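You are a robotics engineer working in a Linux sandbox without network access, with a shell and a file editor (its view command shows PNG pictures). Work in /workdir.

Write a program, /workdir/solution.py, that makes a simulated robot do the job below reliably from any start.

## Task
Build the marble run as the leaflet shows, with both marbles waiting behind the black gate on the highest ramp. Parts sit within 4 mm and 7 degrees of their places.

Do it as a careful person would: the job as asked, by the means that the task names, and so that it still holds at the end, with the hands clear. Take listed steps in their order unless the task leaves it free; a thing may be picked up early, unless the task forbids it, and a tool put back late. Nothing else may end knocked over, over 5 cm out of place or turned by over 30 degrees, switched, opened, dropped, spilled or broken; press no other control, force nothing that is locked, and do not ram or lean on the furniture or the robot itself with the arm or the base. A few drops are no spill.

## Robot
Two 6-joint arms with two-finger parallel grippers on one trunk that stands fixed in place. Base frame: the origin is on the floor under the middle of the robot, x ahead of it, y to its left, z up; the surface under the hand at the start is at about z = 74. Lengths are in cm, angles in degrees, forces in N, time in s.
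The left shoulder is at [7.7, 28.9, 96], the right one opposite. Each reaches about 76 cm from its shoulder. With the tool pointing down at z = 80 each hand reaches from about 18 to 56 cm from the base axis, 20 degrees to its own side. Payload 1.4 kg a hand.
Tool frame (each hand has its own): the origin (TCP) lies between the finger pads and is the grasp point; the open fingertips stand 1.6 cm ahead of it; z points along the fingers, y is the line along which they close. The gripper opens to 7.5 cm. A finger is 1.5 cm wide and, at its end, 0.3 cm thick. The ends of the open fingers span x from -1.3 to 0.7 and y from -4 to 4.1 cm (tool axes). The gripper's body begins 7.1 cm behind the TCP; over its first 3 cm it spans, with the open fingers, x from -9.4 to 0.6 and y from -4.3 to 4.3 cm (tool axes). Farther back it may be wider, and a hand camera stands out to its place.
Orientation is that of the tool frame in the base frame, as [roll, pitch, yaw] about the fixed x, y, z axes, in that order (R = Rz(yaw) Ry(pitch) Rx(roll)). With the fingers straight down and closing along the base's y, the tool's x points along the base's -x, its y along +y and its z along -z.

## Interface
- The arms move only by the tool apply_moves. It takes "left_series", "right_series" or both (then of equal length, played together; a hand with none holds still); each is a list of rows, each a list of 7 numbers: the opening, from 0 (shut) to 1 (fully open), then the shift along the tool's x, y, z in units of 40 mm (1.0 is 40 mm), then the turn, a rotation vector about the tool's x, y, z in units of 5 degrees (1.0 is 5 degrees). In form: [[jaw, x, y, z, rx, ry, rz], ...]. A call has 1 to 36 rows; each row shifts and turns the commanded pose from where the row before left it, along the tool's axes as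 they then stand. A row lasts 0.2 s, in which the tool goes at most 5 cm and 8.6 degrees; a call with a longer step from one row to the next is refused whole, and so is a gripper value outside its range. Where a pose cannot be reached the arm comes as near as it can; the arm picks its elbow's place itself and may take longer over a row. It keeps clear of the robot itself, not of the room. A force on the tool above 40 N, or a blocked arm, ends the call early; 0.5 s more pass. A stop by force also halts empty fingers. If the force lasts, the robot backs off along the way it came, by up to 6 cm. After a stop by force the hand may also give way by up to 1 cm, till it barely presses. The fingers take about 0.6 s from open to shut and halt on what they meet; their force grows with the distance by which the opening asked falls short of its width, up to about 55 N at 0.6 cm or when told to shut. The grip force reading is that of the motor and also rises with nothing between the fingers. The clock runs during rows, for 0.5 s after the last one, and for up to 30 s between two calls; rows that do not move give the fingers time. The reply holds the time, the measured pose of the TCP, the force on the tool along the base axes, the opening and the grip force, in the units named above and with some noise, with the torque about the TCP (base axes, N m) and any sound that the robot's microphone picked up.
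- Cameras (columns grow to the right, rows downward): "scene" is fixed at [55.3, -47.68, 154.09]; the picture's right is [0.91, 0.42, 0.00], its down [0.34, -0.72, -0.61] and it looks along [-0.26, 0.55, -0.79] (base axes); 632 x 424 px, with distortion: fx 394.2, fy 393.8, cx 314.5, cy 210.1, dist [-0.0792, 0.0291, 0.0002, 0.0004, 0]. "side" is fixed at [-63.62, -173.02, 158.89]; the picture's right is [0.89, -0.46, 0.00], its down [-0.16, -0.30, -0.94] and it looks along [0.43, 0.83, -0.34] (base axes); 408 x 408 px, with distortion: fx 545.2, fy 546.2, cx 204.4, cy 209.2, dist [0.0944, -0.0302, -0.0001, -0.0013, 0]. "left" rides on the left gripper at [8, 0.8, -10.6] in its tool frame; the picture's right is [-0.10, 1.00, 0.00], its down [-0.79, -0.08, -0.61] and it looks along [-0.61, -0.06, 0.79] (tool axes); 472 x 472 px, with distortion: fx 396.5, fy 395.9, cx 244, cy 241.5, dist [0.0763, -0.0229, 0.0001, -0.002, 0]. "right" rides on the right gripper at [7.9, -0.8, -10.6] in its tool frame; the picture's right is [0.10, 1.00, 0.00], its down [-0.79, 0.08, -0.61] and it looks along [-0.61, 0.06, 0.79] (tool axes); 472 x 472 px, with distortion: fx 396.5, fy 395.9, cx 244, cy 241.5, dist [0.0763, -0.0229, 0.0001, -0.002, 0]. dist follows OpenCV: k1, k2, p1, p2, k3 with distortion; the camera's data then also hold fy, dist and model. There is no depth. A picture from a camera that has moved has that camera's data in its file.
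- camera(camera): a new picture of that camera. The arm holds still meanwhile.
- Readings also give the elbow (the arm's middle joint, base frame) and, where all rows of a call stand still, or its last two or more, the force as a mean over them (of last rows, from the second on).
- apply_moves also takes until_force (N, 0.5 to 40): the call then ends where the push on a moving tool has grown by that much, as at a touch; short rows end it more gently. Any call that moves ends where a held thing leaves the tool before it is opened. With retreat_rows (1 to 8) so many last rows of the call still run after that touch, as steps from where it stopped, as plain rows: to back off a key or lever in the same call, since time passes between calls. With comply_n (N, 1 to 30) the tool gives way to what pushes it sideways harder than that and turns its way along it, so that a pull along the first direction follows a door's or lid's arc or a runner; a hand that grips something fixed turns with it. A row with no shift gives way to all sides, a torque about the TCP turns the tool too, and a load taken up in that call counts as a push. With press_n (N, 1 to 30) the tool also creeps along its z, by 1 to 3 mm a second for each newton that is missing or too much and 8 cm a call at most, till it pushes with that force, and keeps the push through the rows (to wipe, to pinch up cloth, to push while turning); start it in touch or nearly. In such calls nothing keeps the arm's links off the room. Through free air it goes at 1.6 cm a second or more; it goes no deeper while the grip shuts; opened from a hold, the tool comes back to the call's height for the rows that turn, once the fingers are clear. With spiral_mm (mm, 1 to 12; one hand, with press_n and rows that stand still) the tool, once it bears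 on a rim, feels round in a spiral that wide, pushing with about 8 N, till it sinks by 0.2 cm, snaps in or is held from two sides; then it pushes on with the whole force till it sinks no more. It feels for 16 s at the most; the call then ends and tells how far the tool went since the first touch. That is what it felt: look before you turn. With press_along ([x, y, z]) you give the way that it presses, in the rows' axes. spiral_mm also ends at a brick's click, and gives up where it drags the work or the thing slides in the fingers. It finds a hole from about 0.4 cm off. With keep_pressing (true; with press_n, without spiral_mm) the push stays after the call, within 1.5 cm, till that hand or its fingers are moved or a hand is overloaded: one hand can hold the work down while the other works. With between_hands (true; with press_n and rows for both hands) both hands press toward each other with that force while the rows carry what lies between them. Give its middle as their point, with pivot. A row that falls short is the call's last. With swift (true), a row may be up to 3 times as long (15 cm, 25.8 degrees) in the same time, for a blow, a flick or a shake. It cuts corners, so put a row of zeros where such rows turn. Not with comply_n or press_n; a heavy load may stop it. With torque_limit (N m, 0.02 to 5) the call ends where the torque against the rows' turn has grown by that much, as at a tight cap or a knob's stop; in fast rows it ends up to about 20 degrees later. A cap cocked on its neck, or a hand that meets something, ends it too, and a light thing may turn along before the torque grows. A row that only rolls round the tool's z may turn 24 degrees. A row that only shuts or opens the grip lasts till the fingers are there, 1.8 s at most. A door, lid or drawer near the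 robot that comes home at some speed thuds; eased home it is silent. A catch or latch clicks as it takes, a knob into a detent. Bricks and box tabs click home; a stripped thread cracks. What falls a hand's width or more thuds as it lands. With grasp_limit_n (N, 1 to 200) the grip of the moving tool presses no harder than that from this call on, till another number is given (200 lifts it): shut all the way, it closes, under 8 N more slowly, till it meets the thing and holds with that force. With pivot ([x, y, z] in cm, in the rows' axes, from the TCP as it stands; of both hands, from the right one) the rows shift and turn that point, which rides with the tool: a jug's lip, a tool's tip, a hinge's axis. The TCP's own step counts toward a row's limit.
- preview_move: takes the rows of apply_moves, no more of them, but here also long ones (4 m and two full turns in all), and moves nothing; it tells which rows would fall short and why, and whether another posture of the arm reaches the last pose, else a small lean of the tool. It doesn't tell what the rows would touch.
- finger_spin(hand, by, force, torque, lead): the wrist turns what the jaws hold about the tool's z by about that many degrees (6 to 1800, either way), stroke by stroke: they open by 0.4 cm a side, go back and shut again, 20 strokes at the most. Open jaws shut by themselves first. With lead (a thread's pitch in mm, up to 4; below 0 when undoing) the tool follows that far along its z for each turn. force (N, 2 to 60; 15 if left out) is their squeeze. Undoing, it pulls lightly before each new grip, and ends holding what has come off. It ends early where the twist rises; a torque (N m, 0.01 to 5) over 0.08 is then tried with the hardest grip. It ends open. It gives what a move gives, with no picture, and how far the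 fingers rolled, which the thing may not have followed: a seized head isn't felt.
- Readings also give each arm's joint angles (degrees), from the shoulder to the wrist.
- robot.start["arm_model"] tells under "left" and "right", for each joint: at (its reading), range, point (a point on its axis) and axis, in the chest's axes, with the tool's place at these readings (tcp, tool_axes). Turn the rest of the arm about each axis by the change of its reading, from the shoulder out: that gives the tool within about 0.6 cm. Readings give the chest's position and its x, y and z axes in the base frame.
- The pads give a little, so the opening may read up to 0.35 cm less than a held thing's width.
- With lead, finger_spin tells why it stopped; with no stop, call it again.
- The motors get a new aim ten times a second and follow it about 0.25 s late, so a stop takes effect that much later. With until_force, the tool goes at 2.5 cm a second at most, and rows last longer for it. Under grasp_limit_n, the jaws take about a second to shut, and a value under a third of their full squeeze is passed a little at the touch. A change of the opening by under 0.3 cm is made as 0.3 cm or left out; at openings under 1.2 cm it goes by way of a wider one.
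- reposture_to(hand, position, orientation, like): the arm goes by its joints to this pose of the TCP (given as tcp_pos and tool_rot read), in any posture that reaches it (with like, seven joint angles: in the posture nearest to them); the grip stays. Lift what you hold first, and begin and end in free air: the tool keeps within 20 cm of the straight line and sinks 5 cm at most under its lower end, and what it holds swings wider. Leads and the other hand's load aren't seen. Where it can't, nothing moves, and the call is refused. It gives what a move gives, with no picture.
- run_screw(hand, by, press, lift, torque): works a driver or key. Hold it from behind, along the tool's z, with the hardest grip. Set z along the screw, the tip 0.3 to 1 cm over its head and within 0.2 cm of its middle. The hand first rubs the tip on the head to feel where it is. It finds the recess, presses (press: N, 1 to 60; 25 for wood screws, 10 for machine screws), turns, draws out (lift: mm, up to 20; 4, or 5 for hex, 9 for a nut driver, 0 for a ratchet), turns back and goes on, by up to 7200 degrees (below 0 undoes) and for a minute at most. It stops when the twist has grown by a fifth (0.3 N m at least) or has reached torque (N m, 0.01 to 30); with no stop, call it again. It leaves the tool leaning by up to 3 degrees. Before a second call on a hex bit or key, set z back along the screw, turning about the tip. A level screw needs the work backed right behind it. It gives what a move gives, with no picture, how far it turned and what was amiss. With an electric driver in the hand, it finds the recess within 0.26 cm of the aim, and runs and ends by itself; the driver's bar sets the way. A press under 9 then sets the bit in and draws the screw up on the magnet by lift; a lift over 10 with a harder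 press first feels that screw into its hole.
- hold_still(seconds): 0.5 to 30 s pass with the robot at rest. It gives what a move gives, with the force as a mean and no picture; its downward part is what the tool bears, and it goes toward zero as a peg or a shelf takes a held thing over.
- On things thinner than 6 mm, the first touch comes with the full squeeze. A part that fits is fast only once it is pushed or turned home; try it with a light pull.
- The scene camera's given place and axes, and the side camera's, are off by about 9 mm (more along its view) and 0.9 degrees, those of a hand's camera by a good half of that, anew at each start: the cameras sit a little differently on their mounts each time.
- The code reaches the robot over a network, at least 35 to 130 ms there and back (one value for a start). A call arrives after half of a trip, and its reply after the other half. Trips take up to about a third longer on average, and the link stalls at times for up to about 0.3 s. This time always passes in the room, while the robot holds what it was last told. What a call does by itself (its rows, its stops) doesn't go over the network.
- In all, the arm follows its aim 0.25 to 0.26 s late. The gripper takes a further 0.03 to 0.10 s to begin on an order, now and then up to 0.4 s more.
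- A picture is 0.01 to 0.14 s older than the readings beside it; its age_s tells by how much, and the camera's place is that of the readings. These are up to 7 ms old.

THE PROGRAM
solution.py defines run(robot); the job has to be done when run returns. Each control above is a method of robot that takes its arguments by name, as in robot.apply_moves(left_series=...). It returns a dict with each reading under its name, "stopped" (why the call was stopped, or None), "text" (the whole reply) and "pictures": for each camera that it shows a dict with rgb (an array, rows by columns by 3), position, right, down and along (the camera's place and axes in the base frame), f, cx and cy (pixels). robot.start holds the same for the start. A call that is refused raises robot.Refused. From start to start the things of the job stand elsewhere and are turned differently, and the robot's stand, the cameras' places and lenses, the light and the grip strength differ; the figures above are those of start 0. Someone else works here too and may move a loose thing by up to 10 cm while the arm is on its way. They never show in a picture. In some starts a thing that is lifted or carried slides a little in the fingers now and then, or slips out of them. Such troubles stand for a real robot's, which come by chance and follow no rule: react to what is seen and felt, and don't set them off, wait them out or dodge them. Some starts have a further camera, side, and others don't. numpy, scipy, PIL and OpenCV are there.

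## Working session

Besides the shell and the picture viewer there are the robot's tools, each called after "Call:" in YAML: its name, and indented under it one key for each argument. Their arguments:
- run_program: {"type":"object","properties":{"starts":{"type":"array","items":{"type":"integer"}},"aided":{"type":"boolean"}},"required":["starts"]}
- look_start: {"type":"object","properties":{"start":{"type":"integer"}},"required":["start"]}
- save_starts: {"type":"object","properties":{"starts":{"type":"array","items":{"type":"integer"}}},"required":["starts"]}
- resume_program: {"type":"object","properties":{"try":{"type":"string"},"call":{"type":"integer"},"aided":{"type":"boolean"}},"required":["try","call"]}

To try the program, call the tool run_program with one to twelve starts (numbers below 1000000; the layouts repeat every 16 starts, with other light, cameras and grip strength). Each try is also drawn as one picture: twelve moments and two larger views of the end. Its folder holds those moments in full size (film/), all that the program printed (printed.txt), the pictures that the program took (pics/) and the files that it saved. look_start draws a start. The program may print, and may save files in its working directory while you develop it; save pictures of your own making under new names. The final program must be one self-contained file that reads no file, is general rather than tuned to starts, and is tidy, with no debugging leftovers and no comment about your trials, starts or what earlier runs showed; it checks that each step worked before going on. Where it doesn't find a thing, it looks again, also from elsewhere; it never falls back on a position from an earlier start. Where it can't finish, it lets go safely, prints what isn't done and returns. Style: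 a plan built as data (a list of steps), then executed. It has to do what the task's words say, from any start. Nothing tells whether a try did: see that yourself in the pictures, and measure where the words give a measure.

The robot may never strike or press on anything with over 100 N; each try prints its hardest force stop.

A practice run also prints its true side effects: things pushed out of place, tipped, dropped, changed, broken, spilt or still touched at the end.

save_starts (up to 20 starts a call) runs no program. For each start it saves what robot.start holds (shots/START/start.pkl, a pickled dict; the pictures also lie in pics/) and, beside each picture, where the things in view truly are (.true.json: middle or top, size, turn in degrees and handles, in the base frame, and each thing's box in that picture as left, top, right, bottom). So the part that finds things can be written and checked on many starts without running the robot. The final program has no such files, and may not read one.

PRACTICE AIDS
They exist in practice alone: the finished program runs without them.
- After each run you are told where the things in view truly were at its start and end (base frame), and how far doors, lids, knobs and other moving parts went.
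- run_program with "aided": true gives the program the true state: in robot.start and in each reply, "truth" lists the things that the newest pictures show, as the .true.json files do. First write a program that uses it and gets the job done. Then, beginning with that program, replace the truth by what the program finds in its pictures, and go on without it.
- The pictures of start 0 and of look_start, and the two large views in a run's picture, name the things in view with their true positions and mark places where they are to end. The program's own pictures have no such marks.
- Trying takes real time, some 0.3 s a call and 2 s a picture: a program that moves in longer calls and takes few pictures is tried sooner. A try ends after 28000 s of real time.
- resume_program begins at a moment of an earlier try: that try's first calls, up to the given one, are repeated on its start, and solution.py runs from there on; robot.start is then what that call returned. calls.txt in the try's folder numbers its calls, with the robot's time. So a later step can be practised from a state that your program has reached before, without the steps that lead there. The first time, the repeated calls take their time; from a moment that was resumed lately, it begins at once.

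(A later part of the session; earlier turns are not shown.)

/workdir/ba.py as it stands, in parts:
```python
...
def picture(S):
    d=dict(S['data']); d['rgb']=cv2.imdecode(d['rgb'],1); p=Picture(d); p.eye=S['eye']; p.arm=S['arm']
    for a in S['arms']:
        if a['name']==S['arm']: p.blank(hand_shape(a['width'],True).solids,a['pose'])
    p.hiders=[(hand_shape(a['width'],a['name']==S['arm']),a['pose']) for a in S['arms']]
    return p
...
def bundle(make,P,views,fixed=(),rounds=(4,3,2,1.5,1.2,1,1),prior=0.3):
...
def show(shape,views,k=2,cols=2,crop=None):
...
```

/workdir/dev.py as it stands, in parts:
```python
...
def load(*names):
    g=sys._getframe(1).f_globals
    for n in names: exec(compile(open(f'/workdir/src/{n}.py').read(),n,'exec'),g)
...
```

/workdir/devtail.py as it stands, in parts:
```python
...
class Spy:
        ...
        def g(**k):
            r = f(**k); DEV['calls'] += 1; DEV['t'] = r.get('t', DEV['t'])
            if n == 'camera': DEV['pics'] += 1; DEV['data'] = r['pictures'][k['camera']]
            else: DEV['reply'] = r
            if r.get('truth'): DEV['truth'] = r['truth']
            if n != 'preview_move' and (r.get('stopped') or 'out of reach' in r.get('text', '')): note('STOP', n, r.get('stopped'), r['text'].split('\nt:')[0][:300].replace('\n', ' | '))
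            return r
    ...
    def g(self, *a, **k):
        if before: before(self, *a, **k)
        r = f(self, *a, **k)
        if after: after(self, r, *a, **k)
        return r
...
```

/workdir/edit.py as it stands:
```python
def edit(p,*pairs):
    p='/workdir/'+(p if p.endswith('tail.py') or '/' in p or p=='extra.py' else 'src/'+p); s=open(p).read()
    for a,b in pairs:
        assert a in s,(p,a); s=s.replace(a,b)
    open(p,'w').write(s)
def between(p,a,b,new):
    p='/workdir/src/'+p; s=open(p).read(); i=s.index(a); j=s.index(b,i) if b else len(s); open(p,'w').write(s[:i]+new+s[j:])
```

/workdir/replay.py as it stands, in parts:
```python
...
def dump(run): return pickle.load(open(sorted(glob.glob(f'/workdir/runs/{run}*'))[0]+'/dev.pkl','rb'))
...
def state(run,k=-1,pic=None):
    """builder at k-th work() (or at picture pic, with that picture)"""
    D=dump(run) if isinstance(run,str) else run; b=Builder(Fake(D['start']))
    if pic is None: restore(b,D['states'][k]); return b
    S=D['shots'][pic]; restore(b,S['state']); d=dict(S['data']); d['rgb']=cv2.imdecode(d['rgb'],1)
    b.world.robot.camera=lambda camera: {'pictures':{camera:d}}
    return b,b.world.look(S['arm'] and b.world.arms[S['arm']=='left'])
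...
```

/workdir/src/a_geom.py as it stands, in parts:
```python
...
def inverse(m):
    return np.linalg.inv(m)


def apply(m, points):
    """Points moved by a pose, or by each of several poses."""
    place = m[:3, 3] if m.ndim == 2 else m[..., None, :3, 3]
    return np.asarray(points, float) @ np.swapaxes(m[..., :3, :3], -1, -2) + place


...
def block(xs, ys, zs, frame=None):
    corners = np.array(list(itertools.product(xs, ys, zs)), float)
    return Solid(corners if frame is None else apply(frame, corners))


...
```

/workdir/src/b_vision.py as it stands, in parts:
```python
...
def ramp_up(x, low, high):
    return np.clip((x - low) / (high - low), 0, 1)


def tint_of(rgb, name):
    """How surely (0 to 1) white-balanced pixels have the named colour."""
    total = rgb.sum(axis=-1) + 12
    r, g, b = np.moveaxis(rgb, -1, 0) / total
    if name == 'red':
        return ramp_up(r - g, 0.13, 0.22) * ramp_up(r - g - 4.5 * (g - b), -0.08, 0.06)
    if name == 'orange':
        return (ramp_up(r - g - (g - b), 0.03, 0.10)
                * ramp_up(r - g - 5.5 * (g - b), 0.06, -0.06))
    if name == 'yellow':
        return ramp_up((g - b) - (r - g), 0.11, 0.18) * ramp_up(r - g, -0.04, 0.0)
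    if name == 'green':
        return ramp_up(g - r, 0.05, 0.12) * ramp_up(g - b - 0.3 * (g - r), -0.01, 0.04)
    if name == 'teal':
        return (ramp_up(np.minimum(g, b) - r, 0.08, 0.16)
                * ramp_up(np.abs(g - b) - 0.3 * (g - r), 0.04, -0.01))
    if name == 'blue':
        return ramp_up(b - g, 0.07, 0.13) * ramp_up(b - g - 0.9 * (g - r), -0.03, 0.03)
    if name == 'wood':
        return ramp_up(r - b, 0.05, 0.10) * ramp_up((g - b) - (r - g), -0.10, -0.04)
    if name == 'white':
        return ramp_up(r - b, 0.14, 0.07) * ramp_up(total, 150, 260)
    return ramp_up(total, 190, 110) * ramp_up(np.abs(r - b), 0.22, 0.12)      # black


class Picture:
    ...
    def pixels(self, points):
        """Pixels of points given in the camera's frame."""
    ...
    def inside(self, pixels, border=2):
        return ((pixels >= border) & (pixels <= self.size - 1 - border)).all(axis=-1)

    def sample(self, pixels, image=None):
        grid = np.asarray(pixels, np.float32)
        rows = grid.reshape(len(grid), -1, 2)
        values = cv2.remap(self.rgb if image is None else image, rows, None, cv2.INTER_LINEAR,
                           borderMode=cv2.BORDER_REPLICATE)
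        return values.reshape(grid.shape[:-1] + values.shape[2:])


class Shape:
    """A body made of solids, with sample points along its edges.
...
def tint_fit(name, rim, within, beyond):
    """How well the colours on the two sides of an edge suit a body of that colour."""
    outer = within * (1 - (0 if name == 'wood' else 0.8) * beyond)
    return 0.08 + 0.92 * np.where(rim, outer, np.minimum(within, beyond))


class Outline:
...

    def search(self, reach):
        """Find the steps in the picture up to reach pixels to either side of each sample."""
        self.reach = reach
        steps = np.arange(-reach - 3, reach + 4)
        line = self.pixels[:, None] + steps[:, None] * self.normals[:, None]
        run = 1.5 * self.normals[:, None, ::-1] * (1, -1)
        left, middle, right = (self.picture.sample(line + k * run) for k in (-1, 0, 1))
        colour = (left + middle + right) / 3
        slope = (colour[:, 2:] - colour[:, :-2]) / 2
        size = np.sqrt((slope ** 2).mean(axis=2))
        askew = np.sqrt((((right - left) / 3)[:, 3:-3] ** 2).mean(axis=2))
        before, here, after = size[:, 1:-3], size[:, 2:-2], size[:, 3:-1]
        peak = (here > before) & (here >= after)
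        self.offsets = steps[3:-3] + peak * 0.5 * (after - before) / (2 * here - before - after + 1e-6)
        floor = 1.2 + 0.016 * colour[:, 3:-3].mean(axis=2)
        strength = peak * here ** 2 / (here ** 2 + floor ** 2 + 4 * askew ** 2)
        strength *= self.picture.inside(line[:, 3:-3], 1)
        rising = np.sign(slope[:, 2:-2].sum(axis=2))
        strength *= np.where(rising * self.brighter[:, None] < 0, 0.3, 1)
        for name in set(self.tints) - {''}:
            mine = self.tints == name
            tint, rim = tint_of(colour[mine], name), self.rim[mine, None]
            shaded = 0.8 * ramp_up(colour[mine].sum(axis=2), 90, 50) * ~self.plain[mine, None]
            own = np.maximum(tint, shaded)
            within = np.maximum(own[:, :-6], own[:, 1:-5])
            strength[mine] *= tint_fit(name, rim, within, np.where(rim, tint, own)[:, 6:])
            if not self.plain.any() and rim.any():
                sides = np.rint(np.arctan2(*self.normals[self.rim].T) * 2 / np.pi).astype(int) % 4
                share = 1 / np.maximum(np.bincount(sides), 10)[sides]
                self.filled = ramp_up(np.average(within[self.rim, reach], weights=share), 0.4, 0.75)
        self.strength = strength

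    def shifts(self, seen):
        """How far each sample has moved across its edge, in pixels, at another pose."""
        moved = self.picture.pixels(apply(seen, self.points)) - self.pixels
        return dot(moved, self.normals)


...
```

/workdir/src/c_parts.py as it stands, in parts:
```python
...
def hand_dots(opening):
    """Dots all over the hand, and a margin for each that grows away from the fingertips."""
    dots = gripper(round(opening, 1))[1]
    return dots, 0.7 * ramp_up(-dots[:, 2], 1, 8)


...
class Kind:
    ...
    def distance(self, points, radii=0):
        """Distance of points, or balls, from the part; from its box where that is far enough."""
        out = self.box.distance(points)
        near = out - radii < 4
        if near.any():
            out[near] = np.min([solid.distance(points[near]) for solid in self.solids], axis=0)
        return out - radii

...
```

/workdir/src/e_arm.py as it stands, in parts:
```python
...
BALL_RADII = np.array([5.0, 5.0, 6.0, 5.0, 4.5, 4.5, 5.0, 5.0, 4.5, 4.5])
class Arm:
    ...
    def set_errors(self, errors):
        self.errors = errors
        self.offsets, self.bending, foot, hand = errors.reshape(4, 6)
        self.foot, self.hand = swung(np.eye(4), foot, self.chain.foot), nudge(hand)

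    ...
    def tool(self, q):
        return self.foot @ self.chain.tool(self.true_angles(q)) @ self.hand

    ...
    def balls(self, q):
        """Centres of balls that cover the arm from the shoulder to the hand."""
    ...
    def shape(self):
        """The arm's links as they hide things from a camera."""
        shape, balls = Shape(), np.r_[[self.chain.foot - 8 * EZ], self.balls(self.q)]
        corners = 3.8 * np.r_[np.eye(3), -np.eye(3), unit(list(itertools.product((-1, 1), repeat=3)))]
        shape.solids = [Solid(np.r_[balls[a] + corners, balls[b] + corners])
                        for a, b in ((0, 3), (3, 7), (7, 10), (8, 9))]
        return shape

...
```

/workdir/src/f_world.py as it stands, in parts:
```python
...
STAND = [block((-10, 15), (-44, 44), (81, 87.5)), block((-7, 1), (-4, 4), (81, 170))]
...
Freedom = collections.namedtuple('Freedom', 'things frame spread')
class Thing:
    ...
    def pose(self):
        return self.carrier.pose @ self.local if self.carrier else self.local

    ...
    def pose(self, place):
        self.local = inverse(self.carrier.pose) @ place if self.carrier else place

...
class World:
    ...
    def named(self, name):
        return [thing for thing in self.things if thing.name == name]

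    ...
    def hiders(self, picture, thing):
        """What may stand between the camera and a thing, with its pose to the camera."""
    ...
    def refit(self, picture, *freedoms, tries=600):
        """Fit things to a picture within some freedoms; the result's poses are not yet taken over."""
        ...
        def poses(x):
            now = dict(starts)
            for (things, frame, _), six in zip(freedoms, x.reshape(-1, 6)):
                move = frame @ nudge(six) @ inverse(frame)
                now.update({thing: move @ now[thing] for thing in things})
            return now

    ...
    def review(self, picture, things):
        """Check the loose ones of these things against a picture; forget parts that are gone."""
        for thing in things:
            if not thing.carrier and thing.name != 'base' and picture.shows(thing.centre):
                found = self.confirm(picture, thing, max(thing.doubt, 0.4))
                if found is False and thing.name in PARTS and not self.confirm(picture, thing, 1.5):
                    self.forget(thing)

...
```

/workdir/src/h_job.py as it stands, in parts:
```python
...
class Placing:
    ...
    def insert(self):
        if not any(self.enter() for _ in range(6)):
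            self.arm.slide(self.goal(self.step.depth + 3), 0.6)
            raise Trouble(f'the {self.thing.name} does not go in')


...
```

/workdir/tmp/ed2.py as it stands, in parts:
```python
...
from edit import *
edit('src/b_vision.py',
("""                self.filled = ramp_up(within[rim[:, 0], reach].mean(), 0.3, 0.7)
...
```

```bash
cd /workdir && cat > tmp/p8.py <<'EOF'
import sys,re; sys.path.insert(0,'/workdir')
from replay import *
np.set_printoptions(precision=0,suppress=True,linewidth=200)
D=dump('020'); E=D['exp']; b=state(D); w=b.world; R=[]
q0=np.array([-1.6,-2.4,153.5,1.,89.3,1.5])
E=E+[('right',q0+np.array([0,0,4,-4,0,0]),0,'body short by 0.9'),('right',q0+np.array([0,-28,0,28,0,0]),0,'body short by 1.3'),('right',q0+np.array([0,0,2,-2,0,0]),0,''),('right',q0+np.array([0,-24,0,24,0,0]),0,''),('right',q0+np.array([0,10,1.5,-11.5,0,0]),0,'')]
for n,q,c,r in E:
    arm=w.arms[n=='left']; m=re.search(r'short by ([\d.]+)',r); T=arm.chain.tool(q)
    arm.set_errors(np.zeros(24))
    B=arm.balls(q); dots=apply(T,hand_dots(4)[0]); f=arm.chain.foot
    seg=lambda X: np.linalg.norm(X-np.c_[np.full(len(X),f[0]),np.full(len(X),f[1]),np.clip(X[:,2],87,f[2]+2)],axis=1)
    d=STAND[0].distance(dots)
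    R.append(('body' in r,float(m[1]) if m else 0,(seg(B[6:])-BALL_RADII[6:]).min(),seg(dots).min(),d.min(),(STAND[0].distance(B)-BALL_RADII).min(),*hand_dots(4)[0][d.argmin()],*dots[d.argmin()]))
R=np.array(R); np.set_printoptions(precision=1)
print('bad, short, ballH, dotH, dotP, ballP'); print(R[(R[:,0]==1)&(R[:,3]>6)]); print(R[-3:]); g=R[R[:,0]==0]; print(g[np.argsort(g[:,4])[:12]]); print(np.sort(g[:,3])[:12],np.sort(g[:,5])[:12])
EOF
python3 tmp/p8.py
```

```text
bad, short, ballH, dotH, dotP, ballP
[[  1.    1.2  14.7  10.7   0.4   4.9   0.6  -2.7  -0.7  15.4 -27.1  80.6]
 [  1.    0.8  22.2  18.    1.    8.1   0.6  -2.3   1.6  16.  -15.9  81.8]
 [  1.    0.6  18.9   9.8   0.3   5.5   0.6   2.    1.6  14.1 -10.   87.8]
 [  1.    1.2  16.6   9.4  -0.1   7.5   9.4  -2.  -12.2  14.9 -27.2  86.9]
 [  1.    0.4  14.1   7.4   6.7  12.1   9.4  -2.   -9.4  14.7 -27.6  94.2]
 [  1.    1.2  10.   14.6  -0.3   5.1   9.4  -2.  -12.2  14.7  18.4  86.4]
 [  1.    1.5  15.1  14.7   0.8   3.6   0.6   3.9  -4.   15.8  16.4  83.9]
 [  1.    1.9  24.7  24.9   0.9   5.6   0.6  -2.3   1.6  15.9  -9.7  85.9]
 [  1.    1.9  15.1   9.7   0.1   6.1   9.4  -2.  -12.2  15.1  30.3  83.7]
 [  1.    0.9  12.3  10.1   0.9   6.1   9.4  -2.  -12.2  15.9 -31.9  85.7]]
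[[  0.    0.   13.1  10.7   1.6   6.8   9.4  -2.  -12.2  16.6 -31.9  86.3]
 [  0.    0.   12.6   6.8   2.7   6.7   9.4  -2.   -9.4  14.  -31.8  90.2]
 [  0.    0.   13.7  12.4   2.8   8.    9.4  -2.  -12.2  17.8 -31.9  83.6]]
[[  0.    0.   25.9  33.   -0.8   2.2   6.8  -2.   -9.4  12.9   6.4  86.7]
 [  0.    0.   21.7  20.3  -0.8   3.5   9.4   2.   -9.4   8.4  -5.9  86.7]
 [  0.    0.    7.8   8.   -0.5   7.2   0.6   2.3   1.6  14.3 -10.8  87. ]
 [  0.    0.   13.5   5.7  -0.4   4.3   9.4   2.   -9.4  10.8  36.7  87.1]
 [  0.    0.   15.6   6.7   0.1   6.5  -0.6  -2.3   1.6  14.6 -31.7  87.6]
 [  0.    0.   15.9  14.9   0.5   8.2   0.6   2.5   0.5  15.5 -43.   87.6]
 [  0.    0.    9.5   8.8   0.5   4.3   0.6  -3.1  -2.1  15.5 -26.5  87.1]
 [  0.    0.   22.9  17.7   0.5   6.9   9.4   2.   -9.4  11.8  -9.8  88. ]
 [  0.    0.   10.5   8.1   0.6   1.3  -9.4  -2.7  -6.6  15.6 -30.8  87.5]
 [  0.    0.   10.9  15.8   0.7   0.1  -8.6  -4.2 -12.1  13.9 -44.7  87.5]
 [  0.    0.    9.5  16.2   0.7   0.4   8.    1.2 -12.6  15.5 -44.1  80.3]
 [  0.    0.    8.2  13.8   0.7   1.2  -5.4  -4.5  -8.3  14.7 -44.6  88.2]]
[4.8 5.5 5.7 5.7 5.9 6.7 6.8 6.9 7.  7.  7.1 7.5] [-0.1  0.1  0.3  0.4  0.6  0.7  0.8  0.9  1.2  1.2  1.2  1.2]
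```

```bash
cd /workdir && cat > tmp/ed3.py <<'EOF'
import sys; sys.path.insert(0,'/workdir')
from edit import *
edit('src/b_vision.py',
("""        return ramp_up((g - b) - (r - g), 0.11, 0.18) * ramp_up(r - g, -0.04, 0.0)
""","""        return (ramp_up(g - b, 0.15, 0.22) * ramp_up((g - b) - (r - g), 0.02, 0.10)
                * ramp_up(r - g, -0.04, 0.0))
"""))
between('b_vision.py',"    def search(self, reach):","    def shifts(",'''    def search(self, reach):
        """Find the steps in the picture up to reach pixels to either side of each sample."""
        def shifted(values, by):
            first = values.shape[1] // 2 - reach + by
            return values[:, first:first + 2 * reach + 1]

        steps = np.arange(-reach - 4, reach + 5)
        line = self.pixels[:, None] + steps[:, None] * self.normals[:, None]
        run = 1.5 * self.normals[:, None, ::-1] * (1, -1)
        left, middle, right = (self.picture.sample(line + k * run) for k in (-1, 0, 1))
        colour = (left + middle + right) / 3
        slope = (colour[:, 2:] - colour[:, :-2]) / 2
        size = np.sqrt((slope ** 2).mean(axis=2))
        askew = np.sqrt((shifted((right - left) / 3, 0) ** 2).mean(axis=2))
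        before, here, after = (shifted(size, by) for by in (-1, 0, 1))
        peak = (here > before) & (here >= after)
        self.offsets = steps[4:-4] + peak * (after - before) / (4 * here - 2 * (before + after) + 1e-6)
        floor = 1.2 + 0.016 * shifted(colour, 0).mean(axis=2)
        strength = peak * here ** 2 / (here ** 2 + floor ** 2 + 4 * askew ** 2)
        strength *= self.picture.inside(shifted(line, 0), 1)
        rising = np.sign(shifted(slope, 0).sum(axis=2))
        strength *= np.where(rising * self.brighter[:, None] < 0, 0.3, 1)
        for name in set(self.tints) - {''}:
            mine = self.tints == name
            tint, rim = tint_of(colour[mine], name), self.rim[mine, None]
            shaded = 0.8 * ramp_up(colour[mine].sum(axis=2), 90, 50) * ~self.plain[mine, None]
            own = np.maximum(tint, shaded)
            within = np.maximum(shifted(own, -2), shifted(own, -4))
            beyond = np.where(rim, np.minimum(shifted(tint, 2), shifted(tint, 4)), shifted(own, 3))
            strength[mine] *= tint_fit(name, rim, within, beyond)
            if not self.plain.any() and rim.any():
                sides = np.rint(np.arctan2(*self.normals[self.rim].T) * 2 / np.pi).astype(int) % 4
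                share = 1 / np.maximum(np.bincount(sides), 10)[sides]
                self.filled = ramp_up(np.average(within[self.rim, reach], weights=share), 0.4, 0.75)
        self.strength = strength

''')
EOF
python3 tmp/ed3.py; cat > tmp/g5.py <<'EOF'
import sys; sys.path.insert(0,'/workdir')
from replay import *
import ba
np.set_printoptions(precision=2,suppress=True,linewidth=200)
D=dump('019'); views=[]
for n in D['shots']:
    b,p=state(D,pic=n); w=b.world; g,=w.named('gate'); w.review(p,w.named('post board')); f=w.refit(p,Freedom([g],pose(g.centre),(.5,.5,.3,3,3,3)),tries=3000); print(n,'%.2f/%d'%(f.match,f.count),f.x,f.outlines[0].filled)
    g.pose=f.poses[g]; views.append([p,inverse(p.eye)@g.pose,w.hiders(p,g),n])
def make(t,w1,w2,h1,h2,r):
    s=ba.Shape(step=.15); s.solids=[ba.block((-t,t),(-w1,w1),(0,h1)),ba.block((-t,t),(-w2,w2),(h1,h2))]; s.rounding=r
    X,Y,Z=ba.EX,ba.EY,ba.EZ
    for a in (-1,1):
        ba.seg(s,(a*t,-w2+.1,h2),(a*t,w2-.1,h2),a*X,Z,'black',14)
        for c in (-1,1):
            ba.seg(s,(a*t,c*w2,h1+.1),(a*t,c*w2,h2-.1),a*X,c*Y,'black',8); ba.seg(s,(a*t,c*w1,.1),(a*t,c*w1,h1-.1),a*X,c*Y,'black',14)
            ba.seg(s,(a*t,c*(w2+.08),h1),(a*t,c*(w1-.08),h1),a*X,Z,'black',2)
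        ba.seg(s,(-t/2,a*w2,h2),(t/2,a*w2,h2),a*Y,Z,'black',2); ba.seg(s,(-t/2,a*w1,h1),(t/2,a*w1,h1),a*Y,Z,'black',2)
    return s
for r in (0,.05,.1):
    V=[list(v) for v in views]
    P=ba.bundle(make,dict(t=.2,w1=1.55,w2=1.2,h1=2.3,h2=3.7,r=r),V,fixed=('r','h2','w1'))
ba.show(make(**P),V,4,4)
EOF
python3 tmp/g5.py; grep -o '"name": "start gate[^}]*' shots/0/pics/*scene*.true.json | head -1; python3 - <<'EOF'
import json,glob
f=glob.glob('/workdir/shots/0/**/*scene*true.json',recursive=True)[0]; T=json.load(open(f)); T=T if isinstance(T,list) else T.get('things',T)
print([ (t['name'],t.get('size')) for t in T])
EOF
```

```text
148 0.58/111 [-0.61 -0.34  0.13 -1.31  0.5  -0.61] 1.0
149 0.73/111 [ 0.08  0.55  0.04  2.5  -0.36  0.13] 1.0
150 0.60/109 [ 0.24 -0.13  0.16  1.26 -0.81 -0.01] 1.0
151 0.36/128 [ 0.15 -0.1   0.03 -2.66  0.48 -0.42] 0.7964322636319505
152 0.39/107 [-0.2  -0.02 -0.25 -0.15 -0.23  0.62] 1.0
153 0.08/137 [-0.26  0.06  0.13  6.55 -0.1   0.2 ] 0.2825183723908157
154 0.55/101 [-0.5   0.24 -0.37  0.75  0.57 -0.24] 1.0
match [0.65 0.75 0.57 0.46 0.42 0.43 0.57]
t 0.188±0.004, w2 1.200±0.008, h1 2.487±0.024
match [0.62 0.8  0.62 0.28 0.33 0.42 0.57]
t 0.195±0.006, w2 1.182±0.007, h1 2.316±0.010
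match [0.67 0.8  0.65 0.28 0.34 0.48 0.55]
t 0.197±0.006, w2 1.182±0.007, h1 2.319±0.010
"name": "start gate", "centre": [31.5, -30.5, 76.7], "size": [0.4, 3.1, 3.7], "yaw": -93.0, "tilt": 0, "foot_top_z": [74.9, 78.6], "box": [232, 340, 247, 353]
[('marble run base', [20.0, 20.0, 3.0]), ('catch cup', [5.9, 5.9, 2.8]), ('red post', [2.0, 2.0, 16.6]), ('wooden ramp', [12.6, 3.8, 6.5]), ('yellow post', [2.0, 2.0, 13.0]), ('wooden ramp', [12.6, 3.8, 6.5]), ('green post', [2.0, 2.0, 9.4]), ('wooden ramp', [12.6, 3.8, 6.5]), ('blue post', [2.0, 2.0, 5.8]), ('wooden ramp', [12.6, 3.8, 6.5]), ('start gate', [0.4, 3.1, 3.7]), ('glass marble', [2.5, 2.5, 2.5]), ('glass marble', [2.5, 2.5, 2.5]), ('ramp board', [16.0, 27.0, 3.2]), ('post board', [16.0, 28.0, 2.3]), ('marble run leaflet', [42.0, 19.3, 26.5])]
```

View /workdir/tmp/m.png

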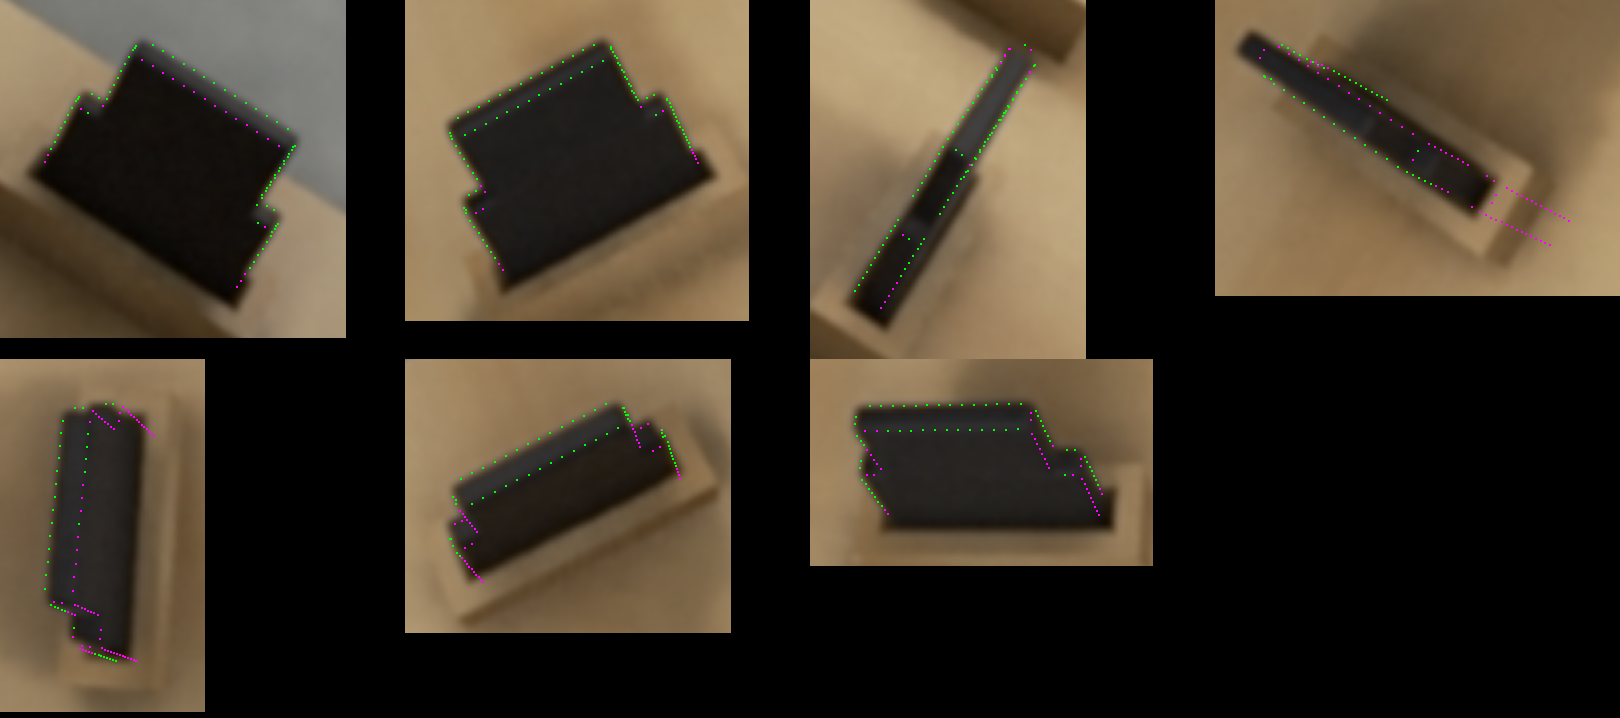

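```bash
cd /workdir && cat > tmp/g6.py <<'EOF'
import sys; sys.path.insert(0,'/workdir')
from replay import *
import ba
np.set_printoptions(precision=2,suppress=True,linewidth=200)
views=[]
for R,N in (('019',range(148,155)),('018',(143,147))):
  D=dump(R)
  for n in N:
    b,p=state(D,pic=n); w=b.world; g,=w.named('post board'); f=w.refit(p,Freedom([g],pose(g.centre),(.6,.6,.5,1.5,1.5,1.5)),tries=3000); print(n,'%.2f/%d'%(f.match,f.count),f.x)
    g.pose=f.poses[g]; views.append([p,inverse(p.eye)@g.pose,w.hiders(p,g),n])
def make(a,h,x1,x2,y1,y2,gx,gy,ga,gb,gh,L,Wd):
    s=ba.Shape(step=.15); X,Y,Z=ba.EX,ba.EY,ba.EZ
    def box(x,y,a,b,z0,z1,n,tint=''):
        s.solids.append(ba.block((x-a,x+a),(y-b,y+b),(z0,z1)))
        for c in (-1,1):
            ba.seg(s,(x+c*a,y-b,z1),(x+c*a,y+b,z1),c*X,Z,tint,n); ba.seg(s,(x-a,y+c*b,z1),(x+a,y+c*b,z1),c*Y,Z,tint,n)
            for d in (-1,1): ba.seg(s,(x+c*a,y+d*b,z0),(x+c*a,y+d*b,z1),c*X,d*Y,tint,3)
    box(0,0,Wd,L,-.9,0,40,'wood')
    for x in (x1,x2):
        for y in (y1,y2): box(x,y,a,a,0,h,8)
    box(gx,gy,ga,gb,0,gh,10)
    return s
P=ba.bundle(make,dict(a=1.5,h=1.4,x1=-4,x2=3.5,y1=5,y2=11,gx=4.5,gy=-2.5,ga=.6,gb=2.1,gh=.8,L=14,Wd=8),views,fixed=('L','Wd'))
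EOF
python3 tmp/g6.py
```

```text
148 0.69/132 [-0.16 -0.04  0.03  0.5   0.22  0.23]
149 0.65/268 [ 0.1   0.04 -0.04 -0.16 -0.14 -0.46]
150 0.66/249 [ 0.06  0.05 -0.   -0.4  -0.04  0.19]
151 0.65/196 [-0.2   0.01 -0.03  0.14  0.05  0.14]
152 0.61/301 [ 0.17 -0.1  -0.07  0.28  0.08 -0.28]
153 0.65/150 [-0.04 -0.06  0.09 -0.12 -0.02  0.01]
154 0.69/243 [-0.11  0.17 -0.02 -0.25 -0.08  0.13]
143 0.72/220 [ 0.02 -0.04  0.04 -0.3   0.17 -0.02]
147 0.70/185 [-0.02 -0.05  0.02  0.09  0.21 -0.19]
match [0.69 0.75 0.67 0.78 0.6  0.77 0.78 0.72 0.7 ]
a 1.490±0.003, h 1.433±0.016, x1 -4.023±0.017, x2 3.488±0.010, y1 4.994±0.023, y2 10.995±0.025, gx 4.503±0.009, gy -2.514±0.021, ga 0.671±0.005, gb 2.028±0.006, gh 0.933±0.021
```

```bash
cd /workdir && ./lg 018 "WORK yellow" -v | grep "parts" | cut -c1-200; cat tmp/t4.py
```

```text
[271c 101p] . parts bas .73/44 ram .78/197
[315c 115p] . parts bas .75/83 cup .56/106 ram .55/23 ram .72/190
[349c 127p] . parts bas .81/25 cup .92/51 ram .79/181
[408c 142p] . parts bas .58/167 gre .23/46 yel .05/116 red .00/9 cup .51/124 ram .67/434 ram .78/248 ram .63/379
import sys; sys.path.insert(0,'/workdir')
from dev import *
load('a_geom','b_vision','c_parts','d_chain','e_arm','f_world','g_plan','h_job')
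class Fake:
    class Refused(Exception): pass
    def __init__(s,n): s.start=start(n)
    def reposture_to(s,**k): return s.start
NAMES={'marble run base':'base','marble run leaflet':'leaflet','catch cup':'cup','wooden ramp':'ramp','start gate':'gate','glass marble':'marble'}
def world(n):
    b=Builder(Fake(n)); w=b.world; T=truth(n)
    for m in range(n+16,100,16):
        if os.path.exists(f'/workdir/shots/{m}'): T+=[t for t in truth(m) if not any(t['centre']==u['centre'] for u in T)]
    for t in T:
        name=NAMES.get(t['name'],t['name']); k=w.kinds[name]
        rest=min(k.rests,key=lambda r:abs(tilt_of(r)-t['tilt'])) if name in PARTS else np.eye(4)
        P=flat(0,0,0,t['yaw'])@rest; P[:3,3]+=np.array(t['centre'])-apply(P,k.middle); th=Thing(name,k,P); th.doubt=0.3; w.things.append(th)
    for a in w.arms: a.q=b.parks[a]; a.calibrated=True
    b.built['base']=w.named('base')[0]
    return b
if __name__=='__main__':
  for n in map(int,sys.argv[1:]):
    b=world(n); w=b.world; print('\nstart',n,b.lost(),end=': ')
    for step in PLAN:
        t0=time.time(); things=[t for t in w.named(step.part) if t not in b.built.values()]
        if not things: print('none',step.label,end=''); break
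        for thing in sorted(things,key=lambda t:-abs(t.centre[1])):
            acts=b.planner.route(thing,b.seat(step),step.depth+3)
            if acts: break
        print(step.part[:3],'FAIL' if not acts else '>'.join(f"{h.arm.name[0].upper()}{h.cost:.1f}" for v,h,_ in acts)+f"g{acts[-1][1].grasp.cost:.1f}",f'{time.time()-t0:.0f}s',end=' | ',flush=True)
        thing.pose=b.built[step.on].pose@step.seat; thing.pass_to(b.built['base']); b.built[step.label]=thing
```

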